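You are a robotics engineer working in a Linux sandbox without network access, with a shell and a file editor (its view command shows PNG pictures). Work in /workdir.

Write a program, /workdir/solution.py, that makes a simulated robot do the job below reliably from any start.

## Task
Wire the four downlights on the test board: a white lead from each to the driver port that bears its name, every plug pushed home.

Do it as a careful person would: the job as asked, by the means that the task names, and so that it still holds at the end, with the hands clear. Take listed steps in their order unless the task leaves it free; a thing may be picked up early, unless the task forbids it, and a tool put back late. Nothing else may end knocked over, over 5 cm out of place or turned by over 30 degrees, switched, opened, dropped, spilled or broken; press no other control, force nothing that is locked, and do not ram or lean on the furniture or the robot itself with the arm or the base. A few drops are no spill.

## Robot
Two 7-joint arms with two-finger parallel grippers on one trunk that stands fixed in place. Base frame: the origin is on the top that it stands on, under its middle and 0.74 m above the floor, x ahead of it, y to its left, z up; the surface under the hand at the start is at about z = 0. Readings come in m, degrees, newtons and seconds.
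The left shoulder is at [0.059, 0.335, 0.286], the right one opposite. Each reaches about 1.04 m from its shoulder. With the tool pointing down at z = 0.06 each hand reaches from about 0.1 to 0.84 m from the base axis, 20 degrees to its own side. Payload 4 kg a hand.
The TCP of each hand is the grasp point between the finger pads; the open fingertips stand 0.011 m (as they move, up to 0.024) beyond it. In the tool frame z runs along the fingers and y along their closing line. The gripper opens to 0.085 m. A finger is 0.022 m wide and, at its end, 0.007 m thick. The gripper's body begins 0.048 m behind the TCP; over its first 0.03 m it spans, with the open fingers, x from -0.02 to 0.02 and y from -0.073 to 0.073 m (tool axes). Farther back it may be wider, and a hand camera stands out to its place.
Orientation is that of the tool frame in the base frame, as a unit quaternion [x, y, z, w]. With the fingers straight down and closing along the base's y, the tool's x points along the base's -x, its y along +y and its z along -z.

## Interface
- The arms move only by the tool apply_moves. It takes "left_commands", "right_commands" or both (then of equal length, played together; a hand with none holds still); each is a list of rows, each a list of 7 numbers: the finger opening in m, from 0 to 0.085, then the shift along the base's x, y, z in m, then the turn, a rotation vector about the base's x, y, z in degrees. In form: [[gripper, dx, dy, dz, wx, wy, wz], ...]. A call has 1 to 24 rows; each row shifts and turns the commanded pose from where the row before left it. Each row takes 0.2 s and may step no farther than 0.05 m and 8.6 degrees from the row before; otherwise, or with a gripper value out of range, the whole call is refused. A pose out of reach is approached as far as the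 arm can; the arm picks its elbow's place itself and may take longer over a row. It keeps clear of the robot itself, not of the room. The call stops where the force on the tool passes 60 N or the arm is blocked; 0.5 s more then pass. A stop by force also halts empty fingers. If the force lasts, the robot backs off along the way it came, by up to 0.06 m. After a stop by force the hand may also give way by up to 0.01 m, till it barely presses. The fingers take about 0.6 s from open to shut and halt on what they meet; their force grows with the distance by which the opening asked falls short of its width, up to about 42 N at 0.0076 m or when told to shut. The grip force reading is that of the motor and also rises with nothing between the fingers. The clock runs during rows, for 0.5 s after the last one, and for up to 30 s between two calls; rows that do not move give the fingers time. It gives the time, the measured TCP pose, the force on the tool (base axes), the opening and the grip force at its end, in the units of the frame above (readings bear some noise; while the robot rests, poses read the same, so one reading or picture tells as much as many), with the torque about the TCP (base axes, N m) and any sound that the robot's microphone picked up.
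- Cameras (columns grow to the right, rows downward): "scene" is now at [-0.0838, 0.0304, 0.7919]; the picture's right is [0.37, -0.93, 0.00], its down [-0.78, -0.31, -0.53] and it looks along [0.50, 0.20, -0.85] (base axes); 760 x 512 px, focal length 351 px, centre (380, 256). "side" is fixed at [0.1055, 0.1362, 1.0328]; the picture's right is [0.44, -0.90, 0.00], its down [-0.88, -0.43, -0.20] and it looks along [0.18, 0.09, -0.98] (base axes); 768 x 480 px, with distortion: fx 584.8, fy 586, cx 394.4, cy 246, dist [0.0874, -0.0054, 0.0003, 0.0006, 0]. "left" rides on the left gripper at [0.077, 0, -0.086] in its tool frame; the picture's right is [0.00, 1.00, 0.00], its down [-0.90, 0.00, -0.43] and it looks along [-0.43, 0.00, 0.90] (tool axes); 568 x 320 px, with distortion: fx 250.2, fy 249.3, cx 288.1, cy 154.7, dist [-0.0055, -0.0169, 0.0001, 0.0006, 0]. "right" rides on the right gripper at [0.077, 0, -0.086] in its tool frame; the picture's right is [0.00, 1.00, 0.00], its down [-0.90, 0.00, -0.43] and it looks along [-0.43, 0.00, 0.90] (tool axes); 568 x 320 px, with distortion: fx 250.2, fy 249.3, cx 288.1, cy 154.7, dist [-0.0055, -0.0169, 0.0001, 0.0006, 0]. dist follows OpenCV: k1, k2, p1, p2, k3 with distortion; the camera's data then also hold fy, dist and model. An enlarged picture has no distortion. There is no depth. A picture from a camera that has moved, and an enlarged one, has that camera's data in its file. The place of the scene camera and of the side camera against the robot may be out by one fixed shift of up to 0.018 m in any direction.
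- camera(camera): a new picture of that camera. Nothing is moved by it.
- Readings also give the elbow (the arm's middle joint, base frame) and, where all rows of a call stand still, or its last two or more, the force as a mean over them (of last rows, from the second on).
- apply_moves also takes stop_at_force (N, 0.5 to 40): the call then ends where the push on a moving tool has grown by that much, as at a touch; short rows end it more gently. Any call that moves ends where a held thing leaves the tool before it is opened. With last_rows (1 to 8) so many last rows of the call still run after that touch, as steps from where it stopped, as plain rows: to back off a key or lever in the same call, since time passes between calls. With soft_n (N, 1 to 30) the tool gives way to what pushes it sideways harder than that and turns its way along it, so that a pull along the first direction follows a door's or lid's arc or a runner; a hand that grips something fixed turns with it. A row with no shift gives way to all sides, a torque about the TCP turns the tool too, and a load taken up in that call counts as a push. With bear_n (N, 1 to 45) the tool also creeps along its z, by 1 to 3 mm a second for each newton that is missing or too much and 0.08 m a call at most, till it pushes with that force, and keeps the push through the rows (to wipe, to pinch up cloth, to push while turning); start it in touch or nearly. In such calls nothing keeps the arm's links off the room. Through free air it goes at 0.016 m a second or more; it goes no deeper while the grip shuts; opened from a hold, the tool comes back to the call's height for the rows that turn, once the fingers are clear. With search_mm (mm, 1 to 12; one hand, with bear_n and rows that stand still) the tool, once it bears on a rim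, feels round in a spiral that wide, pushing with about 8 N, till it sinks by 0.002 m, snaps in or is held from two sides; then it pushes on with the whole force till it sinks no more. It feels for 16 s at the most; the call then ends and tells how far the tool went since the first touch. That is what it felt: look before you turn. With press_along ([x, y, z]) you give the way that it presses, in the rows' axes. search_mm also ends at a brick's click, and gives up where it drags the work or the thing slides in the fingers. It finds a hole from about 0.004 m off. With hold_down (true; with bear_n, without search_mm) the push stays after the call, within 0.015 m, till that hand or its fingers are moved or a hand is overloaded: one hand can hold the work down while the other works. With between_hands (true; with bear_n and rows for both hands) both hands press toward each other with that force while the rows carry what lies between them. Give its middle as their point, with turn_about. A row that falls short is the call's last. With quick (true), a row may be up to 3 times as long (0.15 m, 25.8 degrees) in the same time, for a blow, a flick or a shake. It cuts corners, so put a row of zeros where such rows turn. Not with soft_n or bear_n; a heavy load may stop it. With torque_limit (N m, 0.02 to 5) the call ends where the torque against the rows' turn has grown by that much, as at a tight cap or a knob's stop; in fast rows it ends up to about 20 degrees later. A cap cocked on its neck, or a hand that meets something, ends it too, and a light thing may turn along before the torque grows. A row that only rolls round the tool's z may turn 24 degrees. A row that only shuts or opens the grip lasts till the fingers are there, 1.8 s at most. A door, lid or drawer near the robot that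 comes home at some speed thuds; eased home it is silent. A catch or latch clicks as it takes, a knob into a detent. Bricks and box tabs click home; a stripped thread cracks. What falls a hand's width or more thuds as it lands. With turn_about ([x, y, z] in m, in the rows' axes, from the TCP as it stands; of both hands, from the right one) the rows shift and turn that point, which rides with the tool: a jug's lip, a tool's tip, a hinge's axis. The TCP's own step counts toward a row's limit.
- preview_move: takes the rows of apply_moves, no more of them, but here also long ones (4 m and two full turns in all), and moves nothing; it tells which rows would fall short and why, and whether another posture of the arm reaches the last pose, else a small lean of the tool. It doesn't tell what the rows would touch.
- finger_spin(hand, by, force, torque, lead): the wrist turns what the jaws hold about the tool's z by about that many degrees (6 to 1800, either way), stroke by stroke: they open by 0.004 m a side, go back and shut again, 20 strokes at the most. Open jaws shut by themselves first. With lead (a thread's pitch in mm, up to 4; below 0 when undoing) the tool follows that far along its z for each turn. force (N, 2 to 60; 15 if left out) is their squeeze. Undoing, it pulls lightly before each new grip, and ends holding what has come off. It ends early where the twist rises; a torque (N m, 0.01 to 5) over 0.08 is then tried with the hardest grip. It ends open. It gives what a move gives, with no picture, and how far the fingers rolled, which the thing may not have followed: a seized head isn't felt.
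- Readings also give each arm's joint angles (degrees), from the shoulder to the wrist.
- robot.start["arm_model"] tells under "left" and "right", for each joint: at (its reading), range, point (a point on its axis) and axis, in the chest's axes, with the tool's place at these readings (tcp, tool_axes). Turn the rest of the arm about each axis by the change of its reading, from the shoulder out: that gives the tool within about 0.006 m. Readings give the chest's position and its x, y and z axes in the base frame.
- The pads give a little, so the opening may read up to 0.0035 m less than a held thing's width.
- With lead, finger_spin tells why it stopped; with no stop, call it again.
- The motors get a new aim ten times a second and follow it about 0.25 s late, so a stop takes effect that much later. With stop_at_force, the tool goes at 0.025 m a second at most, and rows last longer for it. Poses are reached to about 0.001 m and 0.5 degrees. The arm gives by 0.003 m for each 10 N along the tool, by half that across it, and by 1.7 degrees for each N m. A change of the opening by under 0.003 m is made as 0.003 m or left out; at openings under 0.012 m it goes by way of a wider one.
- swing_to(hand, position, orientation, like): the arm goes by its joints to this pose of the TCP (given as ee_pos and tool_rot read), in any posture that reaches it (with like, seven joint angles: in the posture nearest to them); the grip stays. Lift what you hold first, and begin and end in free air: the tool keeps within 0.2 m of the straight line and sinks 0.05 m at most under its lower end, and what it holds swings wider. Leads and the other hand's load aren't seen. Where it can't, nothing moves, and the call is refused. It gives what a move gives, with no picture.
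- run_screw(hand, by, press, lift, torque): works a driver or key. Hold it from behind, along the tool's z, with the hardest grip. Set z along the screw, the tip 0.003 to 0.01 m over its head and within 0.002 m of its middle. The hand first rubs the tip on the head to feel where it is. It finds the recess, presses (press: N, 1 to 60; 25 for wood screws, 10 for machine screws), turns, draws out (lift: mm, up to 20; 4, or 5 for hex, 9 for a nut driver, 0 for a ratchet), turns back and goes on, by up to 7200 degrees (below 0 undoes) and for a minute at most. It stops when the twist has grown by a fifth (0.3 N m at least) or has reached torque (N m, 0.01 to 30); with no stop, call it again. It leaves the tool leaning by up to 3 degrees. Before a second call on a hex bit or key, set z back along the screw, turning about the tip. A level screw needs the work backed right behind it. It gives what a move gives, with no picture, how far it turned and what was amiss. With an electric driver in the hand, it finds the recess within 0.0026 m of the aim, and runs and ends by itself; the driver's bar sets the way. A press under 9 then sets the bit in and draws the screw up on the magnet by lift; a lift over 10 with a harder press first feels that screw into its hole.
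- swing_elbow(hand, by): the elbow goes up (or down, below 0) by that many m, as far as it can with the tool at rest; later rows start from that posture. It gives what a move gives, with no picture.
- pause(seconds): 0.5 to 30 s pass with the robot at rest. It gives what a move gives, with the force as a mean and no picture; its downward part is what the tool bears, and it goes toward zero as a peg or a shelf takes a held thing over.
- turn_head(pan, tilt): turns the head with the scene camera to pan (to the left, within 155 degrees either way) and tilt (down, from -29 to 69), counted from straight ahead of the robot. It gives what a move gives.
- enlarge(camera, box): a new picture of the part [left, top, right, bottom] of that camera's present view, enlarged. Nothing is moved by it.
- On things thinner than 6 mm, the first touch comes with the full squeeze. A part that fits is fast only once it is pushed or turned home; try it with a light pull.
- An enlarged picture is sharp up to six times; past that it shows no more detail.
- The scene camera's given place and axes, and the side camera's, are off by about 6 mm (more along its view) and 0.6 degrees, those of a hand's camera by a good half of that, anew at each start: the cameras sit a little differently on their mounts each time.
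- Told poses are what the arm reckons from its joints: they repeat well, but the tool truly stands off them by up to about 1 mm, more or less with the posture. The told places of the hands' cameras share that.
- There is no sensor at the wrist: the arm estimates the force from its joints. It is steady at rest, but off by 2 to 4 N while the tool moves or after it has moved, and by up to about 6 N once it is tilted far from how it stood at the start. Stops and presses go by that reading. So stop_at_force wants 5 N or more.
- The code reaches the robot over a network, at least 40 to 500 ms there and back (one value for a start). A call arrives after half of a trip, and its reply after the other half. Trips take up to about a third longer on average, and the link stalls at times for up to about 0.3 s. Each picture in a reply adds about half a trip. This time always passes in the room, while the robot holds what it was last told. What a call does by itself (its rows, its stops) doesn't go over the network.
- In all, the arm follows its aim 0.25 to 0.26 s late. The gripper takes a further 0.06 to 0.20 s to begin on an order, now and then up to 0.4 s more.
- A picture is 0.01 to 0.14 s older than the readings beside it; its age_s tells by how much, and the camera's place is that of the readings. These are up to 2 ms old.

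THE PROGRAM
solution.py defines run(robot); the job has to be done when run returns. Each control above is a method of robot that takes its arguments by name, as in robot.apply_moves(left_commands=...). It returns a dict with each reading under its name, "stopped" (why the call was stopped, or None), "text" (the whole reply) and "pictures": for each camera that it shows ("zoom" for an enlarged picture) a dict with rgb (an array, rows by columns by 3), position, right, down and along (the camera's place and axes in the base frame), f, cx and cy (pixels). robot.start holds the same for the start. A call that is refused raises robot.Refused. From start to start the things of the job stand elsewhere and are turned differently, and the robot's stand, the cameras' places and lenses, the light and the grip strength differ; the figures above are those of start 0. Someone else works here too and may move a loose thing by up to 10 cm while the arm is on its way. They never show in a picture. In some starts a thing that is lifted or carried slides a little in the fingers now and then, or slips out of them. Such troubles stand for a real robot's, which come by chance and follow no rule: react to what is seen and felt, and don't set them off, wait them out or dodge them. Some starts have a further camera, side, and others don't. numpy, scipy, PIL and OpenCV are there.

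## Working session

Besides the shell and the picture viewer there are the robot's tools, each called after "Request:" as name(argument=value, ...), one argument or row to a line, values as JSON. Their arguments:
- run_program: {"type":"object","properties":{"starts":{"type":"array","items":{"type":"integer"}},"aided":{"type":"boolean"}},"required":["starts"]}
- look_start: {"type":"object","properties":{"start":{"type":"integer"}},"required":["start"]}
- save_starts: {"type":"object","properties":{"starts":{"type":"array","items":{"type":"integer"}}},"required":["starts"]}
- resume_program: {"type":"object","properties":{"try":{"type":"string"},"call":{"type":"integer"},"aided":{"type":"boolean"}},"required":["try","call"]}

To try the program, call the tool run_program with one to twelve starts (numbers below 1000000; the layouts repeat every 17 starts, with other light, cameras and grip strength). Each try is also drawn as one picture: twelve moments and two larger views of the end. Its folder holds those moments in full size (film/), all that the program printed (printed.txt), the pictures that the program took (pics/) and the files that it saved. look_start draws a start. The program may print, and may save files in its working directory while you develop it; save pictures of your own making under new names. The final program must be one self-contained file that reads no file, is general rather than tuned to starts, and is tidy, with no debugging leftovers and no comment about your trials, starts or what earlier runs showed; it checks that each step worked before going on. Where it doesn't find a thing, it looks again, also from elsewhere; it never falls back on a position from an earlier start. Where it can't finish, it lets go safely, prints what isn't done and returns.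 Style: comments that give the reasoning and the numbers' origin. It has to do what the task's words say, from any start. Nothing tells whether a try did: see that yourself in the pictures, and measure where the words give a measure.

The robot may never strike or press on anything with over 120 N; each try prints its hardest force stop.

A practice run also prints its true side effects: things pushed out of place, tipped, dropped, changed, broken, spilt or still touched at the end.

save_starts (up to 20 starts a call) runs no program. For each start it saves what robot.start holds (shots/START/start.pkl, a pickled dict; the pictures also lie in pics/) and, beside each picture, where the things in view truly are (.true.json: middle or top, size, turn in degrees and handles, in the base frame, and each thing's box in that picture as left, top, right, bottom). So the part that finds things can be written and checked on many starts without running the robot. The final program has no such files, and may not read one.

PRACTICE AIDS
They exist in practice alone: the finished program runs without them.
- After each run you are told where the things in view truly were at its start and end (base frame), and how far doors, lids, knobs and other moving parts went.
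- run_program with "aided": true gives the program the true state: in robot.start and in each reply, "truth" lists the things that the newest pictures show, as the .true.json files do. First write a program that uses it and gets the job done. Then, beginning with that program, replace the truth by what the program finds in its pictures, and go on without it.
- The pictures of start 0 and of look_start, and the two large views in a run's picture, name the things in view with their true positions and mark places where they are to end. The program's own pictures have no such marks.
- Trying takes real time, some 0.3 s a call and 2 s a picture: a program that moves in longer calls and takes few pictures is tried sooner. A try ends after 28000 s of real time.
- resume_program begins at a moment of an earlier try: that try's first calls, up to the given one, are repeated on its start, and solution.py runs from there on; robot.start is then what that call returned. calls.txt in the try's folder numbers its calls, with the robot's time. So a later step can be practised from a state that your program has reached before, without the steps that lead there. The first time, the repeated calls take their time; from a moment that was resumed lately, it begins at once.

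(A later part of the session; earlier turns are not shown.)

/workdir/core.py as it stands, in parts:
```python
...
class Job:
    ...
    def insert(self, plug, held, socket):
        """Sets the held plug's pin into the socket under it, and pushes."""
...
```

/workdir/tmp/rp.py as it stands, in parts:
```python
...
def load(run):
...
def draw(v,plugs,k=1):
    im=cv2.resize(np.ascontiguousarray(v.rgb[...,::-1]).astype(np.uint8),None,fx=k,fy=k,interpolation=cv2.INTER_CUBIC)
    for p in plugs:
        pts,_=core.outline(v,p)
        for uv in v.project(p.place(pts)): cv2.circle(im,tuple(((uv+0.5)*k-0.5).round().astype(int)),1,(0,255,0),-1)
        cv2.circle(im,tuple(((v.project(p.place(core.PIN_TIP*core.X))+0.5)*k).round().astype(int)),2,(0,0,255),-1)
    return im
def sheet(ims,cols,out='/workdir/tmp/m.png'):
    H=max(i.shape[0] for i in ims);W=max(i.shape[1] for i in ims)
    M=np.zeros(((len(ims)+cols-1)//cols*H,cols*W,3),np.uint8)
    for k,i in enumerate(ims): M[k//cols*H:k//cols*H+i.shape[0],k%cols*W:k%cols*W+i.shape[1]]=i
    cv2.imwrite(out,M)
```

```bash
cd /workdir; cat src/f_arm.py src/g_plan.py
```

```text
# ---------------------------------------------------------------------------------- the arm

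TRAVEL_HEIGHT = 0.25  # of the TCP, clear of the arches of wired cords
VIEW_HEIGHT = 0.21


class Kinematics:
    """The left arm's joints, to tell beforehand which poses it takes with room to spare."""

    def __init__(self, start):
        model = start["arm_model"]["left"]
        chest, axes = np.array(start["chest position"]), np.array(start["chest axes"]).T
        self.rest, self.limits = np.array(model["at"]), np.array(model["range"])
        self.points = chest + np.array(model["point"]) @ axes.T
        self.directions = np.array([unit(axes @ a) for a in model["axis"]])
        self.tcp, self.tool = chest + axes @ model["tcp"], axes @ np.array(model["tool_axes"]).T
        self.shoulder = self.points[1]
        self.hand_length = np.linalg.norm(self.tcp - self.points[5])

    def forward(self, joints):
        rot, shift, points, directions = np.eye(3), np.zeros(3), [], []
        for point, direction, angle in zip(self.points, self.directions, joints - self.rest):
            points.append(rot @ point + shift)
            directions.append(rot @ direction)
            rot = rot @ turn(direction, angle)
            shift = points[-1] - rot @ point
        return rot @ self.tcp + shift, rot @ self.tool, np.array(points), np.array(directions)

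    def within_span(self, at, axes):
        """The elbow's limits put the wrist 0.24 to 0.73 from the shoulder; stay inside that."""
        return 0.262 < np.linalg.norm(at - self.hand_length * axes[:, 2] - self.shoulder) < 0.70

    def solve(self, at, axes, seed=None):
        """Joint angles for a pose, elbow up and clear of the limits, or None."""
        if not self.within_span(at, axes):
            return None
        toward = bearing(at - self.hand_length * axes[:, 2] - self.shoulder)
        if seed is None:
            seed = [-toward, 30, 0, 115, 0, 35, np.clip(wrap(toward - bearing(axes[:, 0])), -150, 150)]
        joints, (low, high) = np.array(seed, float), self.limits.T
        for _ in range(60):
            p, rot, points, directions = self.forward(joints)
            error = np.r_[at - p, 0.3 * np.radians(turn_between(rot, axes))]
            jacobian = np.vstack([np.cross(directions, p - points).T, 0.3 * directions.T])
            inverse = jacobian.T @ np.linalg.inv(jacobian @ jacobian.T + 1e-4 * np.eye(6))
            # The seventh freedom is used to move joints off the last 25 degrees of their range.
            ease = np.maximum(low + 25 - joints, 0) - np.maximum(joints - high + 25, 0)
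            ease[3] = 0
            change = np.degrees(inverse @ error) + 0.5 * (ease - inverse @ jacobian @ ease)
            if np.linalg.norm(error) < 5e-4 and np.abs(change).max() < 0.5:
                break
            joints = np.clip(joints + change * min(1, 15 / np.abs(change).max()), low + 3, high - 3)
        return joints if np.linalg.norm(error) < 0.002 and points[3, 2] > 0.3 else None


class Arm:
    """The left arm: moves to poses, keeps the last readings, and takes pictures."""

    def __init__(self, robot):
        self.robot, self.reading = robot, robot.start
        self.kinematics = Kinematics(robot.start)
        self.lens = robot.start["pictures"]["left"]
        self.mount_error = np.zeros(6)
        self.asked_opening = WIDE_OPEN
        self.aim = self.pose

    @property
    def pose(self):
        return (np.array(self.reading["left_ee_pos"]),
                Rotation.from_quat(self.reading["left_tool_rot"]).as_matrix())

    @property
    def opening(self):
        return self.reading["left_opening"]

    def play(self, steps, **options):
        """Runs rows of shifts and turns. Tells whether they all ran and the hand got there."""
        for first in range(0, len(steps), 24):
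            part = np.array(steps[first:first + 24], float)
            self.reading = self.robot.apply_moves(
                left_commands=[[self.asked_opening, *row] for row in part.tolist()], **options)
            at, axes = self.aim
            for row in part:
                at, axes = at + row[:3], Rotation.from_rotvec(row[3:], degrees=True).as_matrix() @ axes
            # Rows count from the pose aimed at, which a stop sets back to the measured one.
            arrived = (not self.reading["stopped"] and np.linalg.norm(at - self.pose[0]) < 0.008
                       and np.linalg.norm(turn_between(axes, self.pose[1])) < 4)
            self.aim = (at, axes) if arrived else self.pose
            if not arrived:
                return False
        return True

    def glide(self, *poses, pace=0.035, **options):
        """Goes straight from pose to pose, `pace` metres or 7 degrees a row, and settles."""
        steps, (at, axes) = [], self.aim
        for next_at, next_axes in poses:
            step = np.r_[next_at - at, turn_between(axes, next_axes)]
            count = int(max(np.linalg.norm(step[:3]) / pace, np.linalg.norm(step[3:]) / 7)) + 1
            steps += [step / count] * count
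            at, axes = next_at, next_axes
        return self.play(steps + [np.zeros(6)], **options)

    def shift(self, by, **options):
        return self.glide((self.aim[0] + by, self.aim[1]), **options)

    def swing(self, at, axes, joints=None):
        """Goes through free air to a pose, in a posture of our own choice."""
        joints = self.kinematics.solve(at, axes) if joints is None else joints
        like = {} if joints is None else {"like": joints.tolist()}
        try:
            self.reading = self.robot.swing_to(
                hand="left", position=at.tolist(),
                orientation=Rotation.from_matrix(axes).as_quat().tolist(), **like)
        except self.robot.Refused as refusal:
            raise Failed(f"the arm can't get there ({refusal})")
        self.aim = self.pose
        if np.linalg.norm(self.aim[0] - at) > 0.01:
            raise Failed("the arm was stopped on its way")

    def grip(self, opening):
        self.asked_opening = opening
        self.play([np.zeros(6)] * 2)

    def rise(self):
        if self.aim[0][2] < VIEW_HEIGHT - 0.01:
            self.shift((TRAVEL_HEIGHT - self.aim[0][2]) * Z)

    def view_from(self, at, axes, point, width):
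        """A picture of a point from a pose high over the work, with the fingers out of the way."""
        self.rise()
        self.asked_opening = WIDE_OPEN
        if np.linalg.norm(turn_between(self.aim[1], axes)) > 65 or not self.glide((at, axes), pace=0.048):
            self.swing(at, axes)
            self.grip(WIDE_OPEN)
        return self.look(point, width)

    def look(self, point, width):
        """An enlarged picture about a point, `width` metres wide there."""
        at, axes = self.pose
        x, y, depth = (point - at - axes @ CAMERA_AT) @ axes @ CAMERA_AXES
        size = np.array(self.lens["rgb"].shape[1::-1])
        half = size / 2 * np.clip(self.lens["f"] * width / depth / size[0], 1 / 6, 1)
        middle = np.array([self.lens["cx"], self.lens["cy"]]) + self.lens["f"] * np.array([x, y]) / depth
        middle = np.clip(middle, half, size - half)
        reply = self.robot.enlarge(camera="left", box=np.r_[middle - half, middle + half].tolist())
        return View(reply["pictures"]["zoom"], self.opening, self.mount_error)


# ---------------------------------------------------------------------------------- grasps

STRADDLE = 0.021     # opening round a plug: 4 mm to spare on each side
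PLUGGING_TILT = 45   # of the fingers against the plug: shares the quarter turn evenly
TUG = 0.055          # how far a plug is pulled to see which other one follows
SLACK_REACH = 0.41   # a plug this far from its seated other end leaves the cord slack


class Grasp:
    """A way to hold a plug by its two sides.

    tilt: how far the fingers lean toward the pin. camera: 1 on the pin's side, -1 on the cord's.
    lean: turn about the plug's axis; the square body turns with it when the fingers shut.
    forward, lift: the fingertips' middle along the plug, and their lowest edge over its underside.
    """

    def __init__(self, tilt, camera=1, lean=0, forward=0.001, lift=0.0005):
        self.tilt, self.camera, self.lean, self.forward, self.lift = tilt, camera, lean, forward, lift
        self.axes = tool_axes(90 - 90 * camera, camera * tilt)
        # The lowest edge of a finger (22 wide, 7 thick) lies this far under the tips' middle.
        drop = (0.011 * abs(np.sin(np.radians(tilt)))
                + (STRADDLE / 2 + 0.007) * abs(np.tan(np.radians(lean))))
        self.at = np.array([forward, 0, lift + drop - HALF_WIDTH]) - fingertip(0) * self.axes[:, 2]

    def pose(self, plug, lean=None):
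        """The tool's pose on that plug."""
        frame = (turn(Z, bearing(plug.pin)) @ turn(Y, -np.degrees(np.arcsin(plug.pin[2])))
                 @ turn(X, self.lean if lean is None else lean))
        return plug.at + frame @ self.at, frame @ self.axes

    def held(self):
        """The plug in the tool frame."""
        return Plug(-self.at @ self.axes, self.axes.T)


def clearance(at, axes, opening, obstacles):
    """Least room between the hand and the obstacles' points, there and on the way down to it."""
    boxes = np.vstack([finger_boxes(opening), BODY_BOXES])
    near = obstacles[np.linalg.norm(obstacles - at + 0.08 * axes[:, 2], axis=1) < 0.16]
    if not len(near):
        return 0.05
    return min(box_distance((near - at - rise * Z) @ axes, boxes).min() for rise in (0, 0.012, 0.03))


def cord_room(at, axes, cords):
    """Least room between other cords' points and the fingers with the space between them."""
    if not len(cords):
        return 0.05
    jaws = finger_boxes(STRADDLE)[:2]
    jaws[:, 0, 1] = -jaws[:, 1, 1]
    return box_distance((cords - at) @ axes, jaws).min()


def cords_in(view, middle, size):
    """Points along the tops of the cords that lie on the table there."""
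    step = 0.0007
    points = grid(np.append(middle[:2], 0.0035), size, step)
    rgb, seen = view.sample(points)
    mask = (cord_map(rgb, step) > 0.3) & seen
    lines = [pixels for pixels, _, (long, _) in blobs(mask) if long * step > 0.008]
    pixels = np.vstack(lines + [np.zeros((0, 2), int)])[::3]
    return points[pixels[:, 0], pixels[:, 1]]


def without_own_cord(cords, plug):
    x, y, _ = ((cords - plug.at) @ turn(Z, bearing(plug.pin))).T
    return cords[np.abs(y) > np.where(x > TAIL, HALF_WIDTH + 0.001, 0.004 + 0.3 * (TAIL - x))]
```

```bash
cd /workdir; sed -n 1,290p src/h_job.py
```

```text
# ---------------------------------------------------------------------------------- the scene

class Scene:
    """What is known of the board and the leads, and the looking that keeps it up to date."""

    def __init__(self, arm):
        self.arm = arm
        self.board = self.board_surface = None
        self.mate = {}     # for each socket, the one with the same name
        self.seated = {}   # for each socket with a plug in it, that plug
        self.loose = []    # the other plugs
        self.cords = np.zeros((0, 3))
        self.table = np.array([[0.10, -0.345], [0.16, 0.345]])  # where plugs may be laid (board frame)

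    def find_board(self):
        holes = []
        # Sweep the left arm's part of the table; if need be, again from farther out.
        for x in (0.37, 0.45, 0.55):
            for y in (0.62, 0.44, 0.26, 0.08, -0.10):
                at, axes = np.array([x, y, TRAVEL_HEIGHT]), tool_axes(0, -10)
                if self.arm.kinematics.within_span(at, axes):
                    holes += find_holes(self.arm.view_from(at, axes, np.array([x - 0.13, y, 0.04]), 0.4))
            rough = match_board(holes)
            if rough:
                return self.measure_board(rough)
        raise Failed("the board is not in sight")

    def measure_board(self, rough):
        """Views with the hand turned different ways tell the camera's place from the board's."""
        views = []
        for aside, steeper in ((0, 0), (0.04, 8), (-0.04, -8)):
            for y, yaw, pitch, distance in ((-0.23, 0, -15, 0.22), (0, -55, -5, 0.22), (0, 0, -30, 0.20),
                                            (0, 0, -5, 0.26), (0, 55, -5, 0.22), (0.23, 0, -15, 0.22)):
                point = rough.at + rough.axes @ [0.012, y + aside, 0.043]
                if self.arm.glide(view_pose(point, rough.yaw + yaw, pitch + steeper, 0.15, distance)):
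                    views.append(self.arm.look(point, 0.24 + 2 * abs(aside)))
            try:
                self.board, self.arm.mount_error = calibrate(views, rough)
                ports = match_names(views, self.board)
            except Failed as failure:
                print(failure)
                continue
            self.mate = {**ports, **{port: light for light, port in ports.items()}}
            self.board_surface = self.board.surface()
            return
        raise Failed("the board can't be read")

    def close_views(self, point, slants):
        """Two close views of a point, from sides at least 22 degrees apart.

        `slants` are the hand's pitch and the point's place in the picture for each of them.
        """
        poses, rays = [], []
        for yaw, (pitch, up) in itertools.product((0, 50, -50, 90, -90), slants):
            at, axes = view_pose(point, self.board.yaw + yaw, pitch, up, 0.3)
            ray = unit(point - at - axes @ CAMERA_AT)
            at = at + ray * (VIEW_HEIGHT - at[2]) / ray[2]
            if (len(poses) < 2 and self.arm.kinematics.within_span(at, axes)
                    and all(ray @ other < np.cos(np.radians(22)) for other in rays)):
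                poses.append((at, axes))
                rays.append(ray)
        return [self.arm.view_from(*pose, point, 0.14) for pose in reversed(poses)]

    def inspect(self, point, others):
        """The plugs near a point, other than those given, each with the foreign cords about it."""
        views, found = self.close_views(point, ((-5, 0.4), (-15, 0.1))), []
        others = others + list(self.seated.values())
        while len(views) == 2 and (plug := find_plug(views, point, others + found)):
            plug.cords = without_own_cord(cords_in(views[1], plug.at, (0.08, 0.1)), plug)
            found.append(plug)
        return found

    def refresh(self, plug):
        """Looks closely at a plug and its near neighbours before the fingers go between them."""
        for near in sorted(self.loose, key=lambda other: -apart(other, plug)):
            if apart(near, plug) < 0.045:
                found = self.inspect(near.at, [other for other in self.loose if other is not near])
                seen = [other for other in found if apart(other, near) < 0.01]
                if not seen:
                    raise Failed("a plug is no longer where it was")
                near.update(seen[0])

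    def sweep(self, out, middle, stagger):
        """Pictures along the board. They are 0.5 wide and 0.16 apart, so each place is in three."""
        board, axes = self.board, tool_axes(self.board.yaw, -5)
        stops = np.arange(-0.40, 0.45, 0.16) + stagger
        for y in stops[::-1] if board.local(self.arm.aim[0])[1] > 0 else stops:
            at = board.place([out, y, TRAVEL_HEIGHT + 0.02])
            if self.arm.kinematics.within_span(at, axes):
                yield self.arm.view_from(at, axes, board.place([middle, y, 0]), 0.5)

    def survey(self):
        """Finds the loose plugs anew. Gives those that lie where none lay before."""
        expected, before = 8 - len(self.seated), self.loose
        seated = [plug.at for plug in self.seated.values()]
        views, kept, found = [], [], []
        # The table before the board; while plugs are missing, also the board and what is behind it.
        for number, sweep in enumerate(((0.20, 0.13, 0), (0.11, 0.02, 0.08), (0.03, -0.07, 0.04))):
            if len(kept + found) >= expected:
                break
            views += self.sweep(*sweep)
            guesses = guess_plugs(views, self.board, seated)
            if number == 0:
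                self.cords = np.vstack([cords_in(view, view.tool_at - 0.05 * X, (0.3, 0.17))
                                        for view in views])
                kept = [plug for plug in before if any(
                    np.linalg.norm((plug.at - guess) * [1, 1, 0.5]) < 0.005 for guess in guesses)]
            for guess in guesses + [plug.at for plug in before if plug not in kept]:
                # The last round also looks for a second plug beside each one found.
                explained = number < 2 and any(np.linalg.norm(plug.at - guess) < 0.009
                                               for plug in kept + found)
                if len(kept + found) < expected and not explained:
                    found += self.inspect(guess, kept + found)
        moved = [plug for plug in found if all(apart(plug, old) > 0.012 for old in before)]
        complete = len(before) == len(kept + found) == expected
        for old, new in follow([plug for plug in before if plug not in kept], found):
            if complete or apart(old, new) < 0.12:
                new.lead, new.trouble = old.lead, old.trouble
        self.loose = kept + found
        if not before:
            # The table reaches at least as far as the leads lay on it at first.
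            for plug in self.loose:
                x, y = self.board.local(plug.at)[:2]
                self.table = np.array([np.minimum(self.table[0], [9, y]), np.maximum(self.table[1], [x, y])])
        return moved

    def home_pose(self, socket):
        """A plug that is home, square to the board as the hand sets it in."""
        return Plug(self.board.sockets[socket] + HALF_LENGTH * Z, self.board.axes @ turn(Y, 90))

    def gap_under(self, socket):
        """How far the plug in a socket stands short of home; None if no plug stands there."""
        home = self.home_pose(socket)
        views = self.close_views(home.at, ((-28, 0.1),))
        fits = [fit_plug(views, home.moved(np.array([-gap, 0, 0, roll, 0, 0])),
                         np.array([0.004, 0.0015, 0.0015, 0.3, 0.05, 0.05]))
                for gap in (0, 0.005) for roll in (0, 0.5, -0.5)]
        plug, share = max(fits, key=lambda fit: fit[1])
        return plug.at[2] - home.at[2] if share > 0.5 else None

    def obstacles(self, but):
        """Points on the board, on the other plugs, and on the stiff cord over each seated plug."""
        clouds = [self.board_surface] + [plug.cloud() for plug in self.loose if plug is not but]
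        for plug in self.seated.values():
            clouds += [plug.cloud(), plug.at + np.outer([0.03, 0.04, 0.05], Z)]
        return np.vstack(clouds)


# ---------------------------------------------------------------------------------- the job

class Job:
    def __init__(self, robot):
        self.robot, self.arm = robot, Arm(robot)
        self.scene = Scene(self.arm)
        self.lead_numbers = itertools.count()
        self.dice = np.random.default_rng(0)

    # ------------------------------------------------------------------ planning

    def reachable(self, at, axes):
        """Joint angles high over that pose from which the arm gets down to it, or None."""
        joints = self.arm.kinematics.solve(at, axes)
        for z in (at[2] + 0.07, VIEW_HEIGHT):
            if joints is not None:
                joints = self.arm.kinematics.solve(np.append(at[:2], z), axes, joints)
        return joints

    def plugging_grasp(self, plug, obstacles):
        """The grasp from which that plug can be pushed home, or None if there is no room for it."""
        for tilt in (PLUGGING_TILT, PLUGGING_TILT - 5):
            grasp = Grasp(tilt)
            at, axes = grasp.pose(plug)
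            if (abs(plug.pin[2]) < 0.25 and self.arm.kinematics.within_span(at, axes)
                    and abs(wrap(bearing(plug.pin) - self.scene.board.yaw)) < 135
                    and cord_room(at, axes, plug.cords) > 0.0005
                    and clearance(at, axes, STRADDLE, obstacles) > 0.002
                    and self.reachable(at, axes) is not None):
                return grasp
        return None

    def moving_grasps(self, plug, obstacles):
        """Grasps that will do to move the plug, the firmest and roomiest first."""
        rated = []
        for tilt, camera, lean, forward, lift in itertools.product(
                (0, 20, -20, 40, -40), (1, -1), (0, 8, -8, 16, -16), (0, 0.008, -0.008), (0.001, 0.005)):
            grasp = Grasp(tilt, camera, lean, forward, lift)
            at, axes = grasp.pose(plug)
            # At least 4.5 mm of the plug's side has to lie between the pads.
            bite = 2 * HALF_WIDTH - lift - 0.0175 * abs(np.tan(np.radians(lean)))
            if bite < 0.0045 or axes[2, 2] > -0.6 or not self.arm.kinematics.within_span(at, axes):
                continue
            cost = (abs(tilt) / 40 + abs(lean) / 8 + abs(forward) / 0.008 + lift / 0.003
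                    + 3 * (cord_room(at, axes, plug.cords) < 0.0005) + 2 * (camera < 0)
                    + abs(wrap(bearing(axes[:, 0]) - self.scene.board.yaw)) / 60)
            # What has failed before shouldn't be tried in just the same way.
            rated.append((cost + min(plug.trouble, 3) * self.dice.random(), len(rated), grasp))
        for _, _, grasp in sorted(rated):
            pose = grasp.pose(plug)
            if clearance(*pose, STRADDLE, obstacles) > 0.001 and self.reachable(*pose) is not None:
                yield grasp

    def anchor(self, plug):
        """The seated end of a half-wired lead that this plug may belong to, or None."""
        scene = self.scene
        for socket, other in scene.seated.items():
            if scene.mate[socket] not in scene.seated and (
                    plug.lead == other.lead or plug.lead is None and apart(plug, other) < LEAD_LENGTH):
                return other
        return None

    def side_of(self, plug):
        """1 if the plug is its lead's left end, else -1."""
        board = self.scene.board
        ends = [other for other in self.scene.loose + list(self.scene.seated.values())
                if other is not plug and other.lead is not None and other.lead == plug.lead]
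        middle = board.local(ends[0].at)[1] if ends else 0
        return 1 if board.local(plug.at + 0.15 * plug.pin)[1] > middle else -1

    def clear_spot(self, plug, pull):
        """Where to lay the plug so that it can be plugged in, at least `pull` farther out; or None."""
        scene, board = self.scene, self.scene.board
        side, anchor, obstacles = self.side_of(plug), self.anchor(plug), scene.obstacles(plug)
        clutter = np.vstack([without_own_cord(scene.cords, plug), obstacles[len(scene.board_surface):], 9 * X])
        clutter = cKDTree(clutter[:, :2])
        wish = board.local(plug.at)[:2] + [0, 1.3 * side * (pull or 0)]
        rated = []
        for x, y in itertools.product(*(np.arange(low, high + 0.001, 0.01) for low, high in scene.table.T)):
            spot = Plug.lying(board.place([x, y, HALF_WIDTH]), board.yaw + 90 * side)
            if pull and side * (y - board.local(plug.at)[1]) < pull:
                continue
            if anchor and apart(spot, anchor) > SLACK_REACH:
                continue
            room = clutter.query(spot.place(np.outer([-0.03, -0.015, 0, 0.02], X))[:, :2])[0].min()
            # Near its seated end, a cord comes down too steeply to let the plug lie flat.
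            steep = max(SLACK_REACH - 0.06 - apart(spot, anchor), 0) if anchor else 0
            cost = np.linalg.norm([x, y] - wish) + 15 * max(0.024 - room, 0) + 2 * steep
            rated.append((cost, len(rated), spot))
        for _, _, spot in sorted(rated):
            # Plugs roll and turn a little when let go, so a neighbouring pose must do as well.
            worse = Plug.lying(spot.at - 0.008 * board.axes[:, 0], board.yaw + 84 * side)
            if self.plugging_grasp(worse, obstacles) and self.plugging_grasp(spot, obstacles):
                return spot
        return None

    # ------------------------------------------------------------------ handling

    def pick(self, plug, grasp):
        arm = self.arm
        at, axes = grasp.pose(plug)
        arm.swing(np.append(at[:2], VIEW_HEIGHT), axes, self.reachable(at, axes))
        arm.asked_opening = 0.034
        if not arm.glide((at + 0.035 * Z, axes)):
            raise Failed("the hand was stopped over the plug")
        # A last look, between the fingers: someone may have moved the lead meanwhile.
        seen, share = fit_plug([arm.look(plug.at, 0.1)], plug,
                               np.array([0.002, 0.002, 0.0003, 0.01, 0.01, 0.05]))
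        if share < 0.45:
            raise Failed("the plug is no longer where it was")
        at, axes = grasp.pose(seen)
        arm.asked_opening = STRADDLE
        arm.glide((at + 0.018 * Z, axes), stop_at_force=15)
        self.close_at(at, axes)

    def lean_over(self, plug, old, new):
        """Changes to another tilt. The fingers stay round the plug, so its cord can't turn it."""
        arm = self.arm
        arm.grip(STRADDLE - 0.004)
        grasps = [Grasp(tilt, lift=0.002) for tilt in np.linspace(old.tilt, new.tilt, 6)]
        if not arm.glide(*(grasp.pose(plug) for grasp in grasps), stop_at_force=15):
            raise Failed("the hand was stopped as it leant over")
        at, axes = arm.pose
        slide = (at + axes @ self.in_hand(grasps[-1].held()).at - plug.at) @ plug.pin
        plug.at = plug.at + slide * plug.pin
        self.close_at(*new.pose(plug))

    def close_at(self, at, axes):
        arm = self.arm
        if not arm.glide((at, axes), pace=0.005, stop_at_force=12) and arm.pose[0][2] > at[2] + 0.003:
            raise Failed("the fingers came down on something")
        arm.grip(0.0)
        if not self.holding():
            raise Failed(f"the fingers shut to {arm.opening:.4f}, not to the plug's width")

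    def holding(self):
        """The pads give, so the 13 mm body reads a little under that."""
        return 0.0105 < self.arm.opening < 0.0148

    def carry(self, plug, held, *poses):
        """Moves the held plug, and stops if its cord catches on something."""
        arrived = self.arm.glide(*poses, pace=0.02, stop_at_force=15)
```

```bash
cd /workdir; sed -n 290,570p src/h_job.py; cat dev.py; cat tmp/stub.py; cat lg.py; cat tmp/rp.py
```

```text
        arrived = self.arm.glide(*poses, pace=0.02, stop_at_force=15)
        at, axes = self.arm.pose
        plug.at, plug.axes = at + axes @ held.at, axes @ held.axes
        if not self.holding():
            raise Failed("the plug slipped out of the fingers")
        if not arrived:
            raise Failed("the hand was stopped with the plug in it")

    def set_down(self, plug, held, at, axes):
        self.carry(plug, held, (at + 0.012 * Z, axes))
        self.arm.glide((at + 0.0005 * Z, axes), pace=0.005, stop_at_force=10)
        plug.at = self.arm.pose[0] + axes @ held.at

    def let_go(self):
        """Opens the fingers only a little, so that they push nothing, and draws them back."""
        arm = self.arm
        if arm.aim[0][2] < VIEW_HEIGHT - 0.01 or arm.asked_opening == 0:
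            arm.grip(STRADDLE + 0.004)
            arm.shift(-0.04 * arm.aim[1][:, 2], pace=0.015)
        arm.rise()

    def move_plug(self, plug, spot):
        """Lays the plug in that spot. Gives the grasp by which it is still held."""
        scene = self.scene
        obstacles = scene.obstacles(plug)
        for grasp in itertools.islice(self.moving_grasps(plug, obstacles), 30):
            at, axes = grasp.pose(spot, lean=0)
            if clearance(at, axes, STRADDLE, obstacles) > 0.001 and self.reachable(at, axes) is not None:
                break
        else:
            raise Failed("there is no room to take the plug")
        self.pick(plug, grasp)
        # Just over the other plugs, or over the seated ones if it starts on the board.
        rise = max(0.11 - plug.at[2], 0) if scene.board.height(plug.at) else 0.022
        start, start_axes = self.arm.aim
        lifted, over = start + rise * Z, np.append(at[:2], max(start[2] + rise, at[2] + 0.022))
        # The wrist can't turn all the way round, so the camera passes on the side away from the arm.
        yaws = [wrap(bearing(frame[:, 1]) + 90 - scene.board.yaw) for frame in (start_axes, axes)]
        halfway = ((lifted + over) / 2, turn(Z, (yaws[1] - yaws[0]) / 2) @ start_axes)
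        self.carry(plug, grasp.held(), (lifted, start_axes), halfway, (over, axes))
        self.set_down(plug, grasp.held(), at, axes)
        plug.update(spot)
        return grasp

    def in_hand(self, held):
        """Looks at the plug between the fingers, where it may have slid. Gives it in the tool frame."""
        at, axes = self.arm.pose
        view = self.arm.look(at + axes @ held.at, 0.12)
        guess = Plug(view.tool_at + view.tool_axes @ held.at, view.tool_axes @ held.axes)
        fits = [fit_plug([view], Plug(guess.at + slide * guess.pin, guess.axes),
                         np.array([0.003, 0.0007, 0.001, 0.005, 0.03, 0.01]), 0.0007)
                for slide in (0, 0.005, -0.005)]
        seen, share = max(fits, key=lambda fit: fit[1])
        if share < 0.3:
            return held
        return Plug((seen.at - view.tool_at) @ view.tool_axes, view.tool_axes.T @ seen.axes)

    def push(self, **options):
        """Presses straight down with up to 45 N. Tells whether the plug snapped home."""
        self.arm.play([np.zeros(6)] * 5, bear_n=45, press_along=[0, 0, -1], **options)
        return "snap" in self.arm.reading["text"]

    def insert(self, plug, held, socket):
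        """Sets the held plug's pin into the socket under it, and pushes."""
        arm, board = self.arm, self.scene.board
        axes = arm.aim[1]
        # The camera can't see well how far off the pin is, so further tries go nearer and farther.
        for out in (0, 0.005, -0.005):
            held = self.in_hand(held)
            at = board.sockets[socket] + out * board.axes[:, 0] - axes @ held.place(PIN_TIP * X)
            arm.glide((at + 0.010 * Z, axes), (at + 0.003 * Z, axes), pace=0.005, stop_at_force=10)
            snapped = self.push(search_mm=5)
            if not self.holding():
                return
            tip = arm.pose[0] + axes @ self.in_hand(held).place(PIN_TIP * X)
            if snapped or tip[2] < board.sockets[socket][2] - 0.004:
                # A search may end with the pin half in, or at the snap just short of home.
                self.push()
                return
            self.carry(plug, held, (at + 0.012 * Z, axes))
        raise Failed("the pin didn't find the socket")

    def plug_in(self, plug, grasp, socket):
        """Takes the held plug to a socket and pushes it in; if it won't go in, lays it back."""
        arm, scene, board = self.arm, self.scene, self.scene.board
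        held, (start, start_axes) = grasp.held(), arm.aim
        axes = tool_axes(board.yaw, grasp.tilt - 90)
        at = board.sockets[socket] - axes @ held.place(PIN_TIP * X)
        # The hand first comes upright and then turns, all before the board and high enough to pass
        # the seated plugs. Heading for the socket from the outset keeps the cord slack.
        front = np.append((at + 0.10 * board.axes[:, 0])[:2], 0.15)
        upright = (np.append((0.7 * start + 0.3 * front)[:2], 0.11), tool_axes(bearing(plug.pin), -5))
        way = [(start + 0.03 * Z, start_axes), upright, (front, axes), (at + 0.06 * Z, axes)]
        self.carry(plug, held, *way, (at + 0.012 * Z, axes))
        try:
            self.insert(plug, held, socket)
        except Failed:
            if self.holding():
                self.carry(plug, held, *way[::-1])
                self.set_down(plug, held, start, start_axes)
            raise
        self.let_go()
        scene.loose.remove(plug)
        plug.update(scene.home_pose(socket))
        scene.seated[socket] = plug
        self.secure(socket)

    def secure(self, socket):
        """Checks that the plug in a socket is home, and presses it home if it stands short."""
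        arm, scene = self.arm, self.scene
        held, axes = Grasp(PLUGGING_TILT).held(), tool_axes(scene.board.yaw, PLUGGING_TILT - 90)
        # The gap is measured to about 1 mm, so in doubt the plug is pressed once more.
        for tolerance in (0.0008, 0.002, 0.002, 0.002):
            gap = scene.gap_under(socket)
            if gap is None:
                scene.loose.append(scene.seated.pop(socket))
                raise Failed("the plug doesn't stand in its socket")
            if gap < tolerance:
                return
            at = scene.home_pose(socket).at + gap * Z - axes @ held.at
            back = at - 0.05 * axes[:, 2]
            arm.asked_opening = STRADDLE + 0.004
            arm.glide((np.append(back[:2], VIEW_HEIGHT), axes), (back, axes))
            if arm.glide((at, axes), pace=0.01, stop_at_force=12):
                arm.grip(0.0)
                if self.holding():
                    self.push()
            self.let_go()
        raise Failed("a plug won't go home")

    # ------------------------------------------------------------------ the leads

    def light_for(self, middle):
        """The light for a lead whose middle is at that y, and how far aside its sockets' middle is.

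        The inner lights go first, as the cords of the outer ones pass over their sockets.
        """
        y, scene = SOCKETS[:, 1], self.scene
        aside = {k: abs((y[k] + y[scene.mate[k]]) / 2 - middle) for k in LIGHTS}
        light = min(LIGHTS, key=lambda k: (k in scene.seated, abs(y[k]), aside[k]))
        return light, aside[light]

    def tug(self):
        """Pulls one plug outward. The plug that follows it is the other end of its lead."""
        scene = self.scene

        def cost(plug):
            """Leads next to the board go first, so that no wired cord is laid across a loose one."""
            hemmed_in = cord_room(*Grasp(0).pose(plug), plug.cords) < 0.0005
            x, y, _ = scene.board.local(plug.at)
            _, aside = self.light_for(y - self.side_of(plug) * (LEAD_LENGTH / 2 - TUG))
            return x + 0.3 * aside + 0.03 * hemmed_in + 0.05 * plug.trouble

        for plug in sorted((plug for plug in scene.loose if plug.lead is None), key=cost):
            spot = self.clear_spot(plug, pull=TUG)
            if spot:
                break
        else:
            raise Failed("no plug has room to be pulled")
        plug.trouble += 1
        scene.refresh(plug)
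        self.move_plug(plug, spot)
        self.let_go()
        moved = scene.survey()
        pulled = min(scene.loose, key=lambda other: apart(other, spot))
        # A lead that is dragged lies taut. Others that it took along are unlikely to end so.
        followers = [other for other in moved if -0.025 < apart(other, pulled) - LEAD_LENGTH < 0.012]
        if apart(pulled, spot) < 0.025 and len(followers) == 1:
            pulled.lead = followers[0].lead = next(self.lead_numbers)
            pulled.trouble = 0

    def deduce(self):
        """Names the last plugs by elimination, and forgets a lead that has lost its other end."""
        scene = self.scene
        plugs = scene.loose + list(scene.seated.values())
        leads = [plug.lead for plug in plugs]
        for plug in scene.loose:
            if leads.count(plug.lead) == 1:
                plug.lead = None
        unknown = [plug for plug in scene.loose if plug.lead is None]
        single = [plug.lead for plug in scene.seated.values() if leads.count(plug.lead) == 1]
        if len(plugs) == 8 and len(unknown) + len(single) == 2:
            lead = single[0] if single else next(self.lead_numbers)
            for plug in unknown:
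                plug.lead = lead

    def next_plug(self):
        """The plug to put in next and its socket, or None if a lead has to be made out first."""
        scene = self.scene
        for socket, seated in scene.seated.items():
            if scene.mate[socket] not in scene.seated:
                return next(((plug, scene.mate[socket]) for plug in scene.loose if plug.lead == seated.lead), None)
        known = [plug for plug in scene.loose if plug.lead is not None]
        if not known:
            return None
        ends = sorted((plug for plug in known if plug.lead == known[0].lead), key=self.side_of)
        light, _ = self.light_for(scene.board.local((ends[0].at + ends[1].at) / 2)[1])
        sockets = sorted((light, scene.mate[light]), key=lambda k: SOCKETS[k, 1])
        # A slack cord is stiff enough to push or flip its free end, so the end that leaves the
        # lead more stretched goes first.
        first = max((0, 1), key=lambda k: apart(ends[1 - k], scene.home_pose(sockets[k])))
        return ends[first], sockets[first]

    def take(self, plug):
        """Takes the plug in the grasp for plugging in. Gives that, or None if it was only moved."""
        scene = self.scene
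        # After a failure it is laid out afresh.
        grasp = plug.trouble % 2 and self.plugging_grasp(plug, scene.obstacles(plug))
        if grasp:
            self.pick(plug, grasp)
            return grasp
        old = self.move_aside(plug)
        grasp = old.camera > 0 and self.plugging_grasp(plug, scene.obstacles(plug))
        if grasp:
            self.lean_over(plug, old, grasp)
        return grasp

    def move_aside(self, plug):
        spot = self.clear_spot(plug, pull=None)
        if spot is None:
            raise Failed("there is no clear spot for the plug")
        return self.move_plug(plug, spot)

    def step(self):
        """Does the next thing that is needed, and looks at what has come of it."""
        scene = self.scene
        self.deduce()
        on_board = [plug for plug in scene.loose if scene.board.height(plug.at) and plug.trouble < 2]
        plug, socket = (on_board[0], None) if on_board else self.next_plug() or (None, None)
        if plug is None:
            return self.tug()
        plug.trouble += 1
        scene.refresh(plug)
        if socket is None:
            self.move_aside(plug)
        elif grasp := self.take(plug):
            self.plug_in(plug, grasp, socket)
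        self.let_go()
        scene.survey()

    def park_right_arm(self):
        """Back in front of its own shoulder, high over the table."""
        way = np.array([0.40, -0.45, 0.35]) - self.robot.start["right_ee_pos"]
        count = int(np.linalg.norm(way) / 0.04) + 1
        self.robot.apply_moves(right_commands=[[WIDE_OPEN, *(way / count).tolist(), 0, 0, 0]] * count)

    def run(self):
        scene = self.scene
        self.park_right_arm()
        scene.find_board()
        scene.survey()
        # Four leads take 11 to 19 steps when nothing goes wrong.
        for _ in range(45):
            try:
                if len(scene.seated) < 8:
                    self.step()
                else:
                    for socket in range(8):
                        self.secure(socket)
                    return
            except Failed as failure:
                print(failure)
                self.let_go()
                scene.survey()
        raise Failed("too many steps have failed")


def run(robot):
    job = Job(robot)
    try:
        job.run()
        print("All four lights are wired.")
    except (Failed, robot.Refused) as failure:
        print(f"Not finished: {failure}. {len(job.scene.seated)} of 8 plugs are in.")
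    job.let_go()
"""debug wrapper"""
import sys,time,functools,pickle,traceback
sys.path.insert(0,'/workdir')
import numpy as np, core
np.set_printoptions(precision=4,suppress=True,linewidth=200)
LOG=open('log.txt','w',buffering=1)
def log(*a): print(*a,file=LOG)
def pl(p): return f'({p.at[0]:.4f} {p.at[1]:.4f} {p.at[2]:.4f} h{core.bearing(p.pin):.0f} p{np.degrees(np.arcsin(p.pin[2])):.1f} r{np.degrees(np.arcsin(p.axes[2,1])):.0f})'
def fmt(x):
    if isinstance(x,core.Plug): return pl(x)
    if isinstance(x,core.Grasp): return f'G(t{x.tilt} c{x.camera} l{x.lean} f{x.forward} u{x.lift})'
    if isinstance(x,core.View): return f'V{x.n}'
    if isinstance(x,np.ndarray): return str(x) if x.size<7 else f'a{x.shape}'
    if isinstance(x,(list,tuple)): return '['+' '.join(map(fmt,x))+']' if len(x)<9 else f'list{len(x)}'
    if isinstance(x,dict): return f'dict{len(x)}'
    if isinstance(x,float): return f'{x:.4g}'
    return str(x)
class Spy:
    def __init__(s,r): s._r=r; s.start=r.start; s.Refused=r.Refused; s.n=0; s.truth=[]; s.clock=0
    def __getattr__(s,name):
        f=getattr(s._r,name)
        def call(**kw):
            s.n+=1
            r=f(**kw)
            if 'truth' in r and r.get('pictures'): s.truth=[(t['centre'],t['tilt']) for t in r['truth'] if t['name']=='lead plug']
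            if 'clock' in r:
                s.clock=r['clock']
                extra=[l for l in r['text'].split('\n') if not l.startswith(('left_','right_','chest','head','clock')) and 'joints allow' not in l]
                o={k:v for k,v in kw.items() if k not in('left_commands','right_commands','like','orientation','position','hand')}
                log('      #',s.n,r['clock'],name[:5],len(kw.get('left_commands',[])),o or '',r['left_ee_pos'],'F',r['left_contact_force'],'o',r['left_opening'],'q',[round(v) for v in r['left_joint angles']],*extra)
                if extra: log('    ! #',s.n,' '.join(extra).replace('the left tool went since the first touch','went').replace('; the commanded pose is now the measured one','').replace(' (left hand)','').replace('it sank and bears again, or is held from two sides','sank'),'z',r['left_ee_pos'][2])
            return r
        return call
SPY=None; VIEWS=[]
_vi=core.View.__init__
def vi(self,picture,*a):
    _vi(self,picture,*a); self.n=SPY.n
    VIEWS.append((SPY.n,{k:v for k,v in picture.items() if k!='rgb'},a,SPY.truth,hash_of(picture['rgb'])))
def hash_of(rgb): return int(np.asarray(rgb,np.int64).sum())
core.View.__init__=vi
depth=[0]; SHARE=[0]
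_fit=core.fit_plug
def fit(*a,**k):
    r=_fit(*a,**k); r[0].share=r[1]; return r
core.fit_plug=fit
def near_truth(c):
    if not SPY.truth: return ''
    t=min(SPY.truth,key=lambda t:np.linalg.norm(t[0]-c)); return f'true-est {((t[0]-c)*1000).round(1)} tilt {t[1]}'
def short(p): return f'[{p.lead if p.lead is not None else "?"}]{p.at[0]:.3f},{p.at[1]:.3f}'+(f',{p.at[2]:.3f}' if p.at[2]>0.01 else '')+f' h{core.bearing(p.pin):.0f}'
def trace(cls,name):
    f=getattr(cls,name)
    @functools.wraps(f)
    def g(self,*a,**k):
        n0=SPY.n
        big=name in('tug','move_plug','plug_in','pick','lean_over','shove')
        if big: log('>' if name not in('pick','lean_over') else '  >',name,fmt(a[1:] if name in('pick','lean_over') else a),'@',n0,SPY.clock)
        try: r=f(self,*a,**k)
        except core.Failed as e:
            if not hasattr(e,'told'): e.told=1; log('FAILED',name,e,'@',SPY.n)
            raise
        if name=='survey':
            log('  survey @',n0,SPY.n,len(self.loose),'of',8-len(self.seated),'|',' '.join(('*' if p in r else '')+short(p) for p in sorted(self.loose,key=lambda p:p.at[1])))
        elif name=='in_hand':
            at,ax=self.arm.pose; log('  in_hand',((r.at-a[0].at)@a[0].axes*1000).round(1),f'share {getattr(r,"share",0):.2f}' if r is not a[0] else 'NOT SEEN',near_truth(at+ax@r.at),'@',SPY.n)
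        elif name=='inspect':
            log('    inspect',a[0].round(3),'->',' & '.join(pl(q)+f' {q.share:.2f} '+near_truth(q.at) for q in r) or 'None','@',SPY.n)
        elif name=='gap_under': log('  gap',a[0],None if r is None else round(r*1000,1),near_truth(self.home_pose(a[0]).at),'@',SPY.n)
        elif name=='find_board': log('  board',self.board.at,self.board.yaw,self.mate,self.arm.mount_error)
        elif name=='tug': log('  paired',[(p.lead,round(float(core.apart(p,q)),3)) for p in self.scene.loose for q in self.scene.loose if id(p)<id(q) and p.lead is not None and p.lead==q.lead])
        return r
    setattr(cls,name,g)
for cls in (core.Job,core.Scene):
    for n in ('find_board','survey','inspect','refresh','pick','move_plug','in_hand','plug_in','tug','gap_under','secure','step','carry','insert','lean_over','take','shove','close_at'):
        if hasattr(cls,n): trace(cls,n)
def run(robot,body=None):
    global SPY
    SPY=Spy(robot); t=time.time()
    try: (body or core.run)(SPY)
    except Exception:
        log(traceback.format_exc()); print(traceback.format_exc()[-300:])
    pickle.dump(VIEWS,open('views.pkl','wb'))
    log('real',round(time.time()-t),'calls',SPY.n)
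def resumed(robot,run,seated=(),start=0):
    """a Job in the middle of an earlier try"""
    import re
    s=pickle.load(open(f'/workdir/shots/{start%17}/start.pkl','rb'))
    try: s['pictures']=pickle.load(open(f'/workdir/shots/{start}/start.pkl','rb'))['pictures']
    except Exception: pass
    s.update({k:v for k,v in robot.pause(seconds=0.5).items() if k.startswith(('left_','right_'))}); robot.start=s
    m=re.search(r'board \[(.*?)\] (\S+) (\{.*\}) \[(.*)\]',open(f'/workdir/runs/{run}/log.txt').read())
    job=core.Job(robot); sc=job.scene
    sc.board=core.Board(*map(float,m[1].split()),float(m[2])); sc.mate=eval(m[3]); sc.board_surface=sc.board.surface()
    job.arm.mount_error=np.array(list(map(float,m[4].split())))
    log('  board',sc.board.at,sc.board.yaw,sc.mate,job.arm.mount_error)
    for k in seated:
        sc.seated[k]=sc.home_pose(k); sc.seated[k].lead=100+min(k,sc.mate[k])
    return job
FR=[]
def observer(robot):
    from scipy.spatial.transform import Rotation
    R=core.tool_axes(90,88)
    robot.swing_to(hand='right',position=[0.27,-0.17,0.17],orientation=Rotation.from_matrix(R).as_quat().tolist())
def snap(robot,name=''):
    import cv2
    im=robot.enlarge(camera='right',box=[134,0,434,169])['pictures']['zoom']['rgb']
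    im=cv2.resize(np.ascontiguousarray(im[...,::-1]),(426,240),interpolation=cv2.INTER_AREA); cv2.putText(im,name,(3,14),0,0.5,(0,255,255),1)
    FR.append(im); f=FR+[im*0]*(-len(FR)%3)
    cv2.imwrite('obs.png',np.vstack([np.hstack(f[i:i+3]) for i in range(0,len(f),3)]))
import sys
sys.path.insert(0,'/workdir')
import dev
def run(robot): dev.run(robot)
"""compact log: lg.py run [from_call [to_call]]"""
import sys,re
L=[l.rstrip() for l in open(f'/workdir/runs/{sys.argv[1]}/log.txt') if not l.startswith('      #')]
lo=int(sys.argv[2]) if len(sys.argv)>2 else 0; hi=int(sys.argv[3]) if len(sys.argv)>3 else 1e9
def P(m): return f'({float(m[1]):.3f},{float(m[2]):.3f}'+(f',{float(m[3]):.3f}' if float(m[3])>0.0095 else '')+f' h{m[4]}'+(f' p{float(m[5]):.0f}' if abs(float(m[5]))>5 else '')+')'
out=[];cur='';n=0
for l in L:
    m=re.search(r'(?:@|! #) (\d+)',l); n=int(m[1]) if m else n
    if not lo<=n<=hi: continue
    l=re.sub(r'\((\S+) (\S+) (\S+) h(\S+) p(\S+) r\S+?\)',P,l)
    if l.startswith('> tug'): out.append(cur); cur='TUG'; continue
    if l.startswith('>'):
        if cur!='TUG' and not cur.endswith('LEAN') and ' |S' in cur:
            k=cur.rfind(' PICK'); k=k if k>cur.rfind(' |S') else len(cur)
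            out.append(cur[:k]); cur=cur[k:]
        cur+=re.sub(r' G\(t45 c1 l0 f0.001 u0.0005\)','',re.sub(r' @ (\d+) .*',r' @\1',l[1:])).replace('move_plug','mv').replace('plug_in','IN').replace('[','').replace(']','')
    elif l.startswith('  > pick'):
        if ' |S' in cur: cur+=' PICK'
        else: cur+=' '+l.split('G(')[1].split(')')[0].replace(' f0 ',' ').replace(' l0','').replace(' u0.001','')
    elif l.startswith('  > lean'): cur+=' LEAN'
    elif l.startswith('  survey'):
        a,b=l.split('|'); t=a.split()
        cur+=f' |S{int(t[3])-int(t[2])}'+(f' ONLY {t[4]}/{t[6]}' if t[4]!=t[6] else '')+''.join(' *'+x for x in re.findall(r'\*(\S+ \S+)',b))
    elif l.startswith('    inspect'):
        if l.rstrip().split(' @')[0].endswith('None'): cur+=' x'
    elif l.startswith('  paired'): cur+=' '+l.strip().replace('paired ','P')
    elif l.startswith('  in_hand'):
        v=[list(map(float,x.split())) for x in re.findall(r'\[(.*?)\]',l)]; t=re.search(r'tilt (\d+)',l)
        if 'NOT' in l or abs(v[0][0])>5.5 or any(abs(x)>2.5 for y in v[1:] for x in y) or t and 6<int(t[1])<80: cur+=' HAND'+re.sub(r'\s+',' ',l[9:]).replace('share 0.00 ','')
    elif l.startswith('  gap'): t=l.split(); cur+=f' gap{t[2]}'
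    elif l.startswith('    !'):
        l=l[8:].replace('heard: ','').replace('stopped in row 5: sank','').replace('the force on the tool changed by as much as was asked; the commanded pose now lies on the row\'s line, as far along as the tool got','FORCE')
        cur+=' snap' if re.match(r'\d+ (went: \[.*?\] )?snap\s+z',l) else ' {'+l+'}'
    elif l.startswith('  board'): pass
    else: cur+=' <'+l.strip()+'>'
out.append(cur)
last=None;k=0
for o in out:
    if o and (len(sys.argv)>2 or any(k in o for k in('FAILED','{','ONLY',' x','P[]','HAND'))):
        key=re.sub(r'[-0-9.]+','',o)
        if key!=last or 'FAILED' not in o: print(o[:520])
        last=key
"""replay helper: rp.load(run) -> dict call no -> View (with .truth, .file)"""
import sys,glob,pickle,re,numpy as np,cv2
sys.path.insert(0,'/workdir')
import core
np.set_printoptions(precision=4,suppress=True,linewidth=200)
def pl(p): return f'({p.at[0]:.4f} {p.at[1]:.4f} {p.at[2]:.4f} h{core.bearing(p.pin):.0f} p{np.degrees(np.arcsin(p.pin[2])):.1f} r{np.degrees(np.arcsin(p.axes[2,1])):.0f})'
def load(run):
    d=f'/workdir/runs/{run}'
    V=pickle.load(open(d+'/views.pkl','rb'))
    by={}
    for f in sorted(glob.glob(d+'/pics/*_zoom.png')):
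        im=cv2.imread(f)[...,::-1]; by[int(im.astype(np.int64).sum())]=(f,im)
    out={}
    mount=V[-1][2][1]
    for n,pic,a,truth,h in V:
        if h not in by: continue
        v=core.View(dict(pic,rgb=by[h][1]),a[0],mount); v.n=n; v.truth=truth; v.file=by[h][0]; out[n]=v
    m=re.search(r'board \[(.*?)\] (\S+)',open(d+'/log.txt').read())
    board=core.Board(*map(float,m[1].split()),float(m[2])) if m else None
    return out,board
def between(V,a,b): return [v for n,v in V.items() if a<n<=b]
def draw(v,plugs,k=1):
    im=cv2.resize(np.ascontiguousarray(v.rgb[...,::-1]).astype(np.uint8),None,fx=k,fy=k,interpolation=cv2.INTER_CUBIC)
    for p in plugs:
        pts,_=core.outline(v,p)
        for uv in v.project(p.place(pts)): cv2.circle(im,tuple(((uv+0.5)*k-0.5).round().astype(int)),1,(0,255,0),-1)
        cv2.circle(im,tuple(((v.project(p.place(core.PIN_TIP*core.X))+0.5)*k).round().astype(int)),2,(0,0,255),-1)
    return im
def sheet(ims,cols,out='/workdir/tmp/m.png'):
    H=max(i.shape[0] for i in ims);W=max(i.shape[1] for i in ims)
    M=np.zeros(((len(ims)+cols-1)//cols*H,cols*W,3),np.uint8)
    for k,i in enumerate(ims): M[k//cols*H:k//cols*H+i.shape[0],k%cols*W:k%cols*W+i.shape[1]]=i
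    cv2.imwrite(out,M)
```

```bash
cd /workdir; cat tmp/exp_views.py; ls runs | tail -30; ls runs/016_start41 runs/016_start41/pics | tail -30; python - <<'E'
import sys; sys.path.insert(0,'tmp')
import rp,numpy as np
V,b=rp.load('016_start41')
print(list(V), b.at,b.yaw)
rp.sheet([rp.draw(v,[]) for v in V.values()],2)
E
```

```text
import sys
sys.path.insert(0,'/workdir')
import dev,core,numpy as np
from core import *
def body(robot):
    job=dev.resumed(robot,RUN,[],int(RUN.split('start')[1])); arm,scene=job.arm,job.scene; board=scene.board
    p=np.array([0.13,0.33,0.14])
    for yaw,pitch,up,d in ((-60,-35,0.25,0.27),(-25,-25,0.25,0.27),(0,-55,0.25,0.27),(25,-25,0.25,0.27),(60,-35,0.25,0.27),(0,-15,0.3,0.29)):
        at,axes=view_pose(p,yaw,pitch,up,d)
        dev.log(at,arm.kinematics.within_span(at,axes))
        if arm.kinematics.within_span(at,axes): arm.view_from(at,axes,p,0.36)
def run(robot): dev.run(robot,body)
007_start26
007_start27
007_start28
008_start29
008_start30
008_start31
008_start32
008_start33
009_start0
009_start1
009_start2
009_start3
010_start0
011_start38
011_start39
011_start40
011_start41
011_start42
011_start43
011_start44
011_start45
011_start46
011_start47
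011_start48
011_start49
012_start41
013_start41
014_start41
015_start41
016_start41
runs/016_start41:
calls.txt
film
film.png
log.txt
pics
printed.txt
solution.py
views.pkl

runs/016_start41/pics:
548_zoom.json
548_zoom.png
551_zoom.json
551_zoom.png
553_zoom.json
553_zoom.png
555_zoom.json
555_zoom.png
557_zoom.json
557_zoom.png
559_zoom.json
559_zoom.png
561_zoom.json
561_zoom.png
[3, 5, 7, 9, 11, 13] [0.2134 0.26   0.0002] 0.03445461131645803
```

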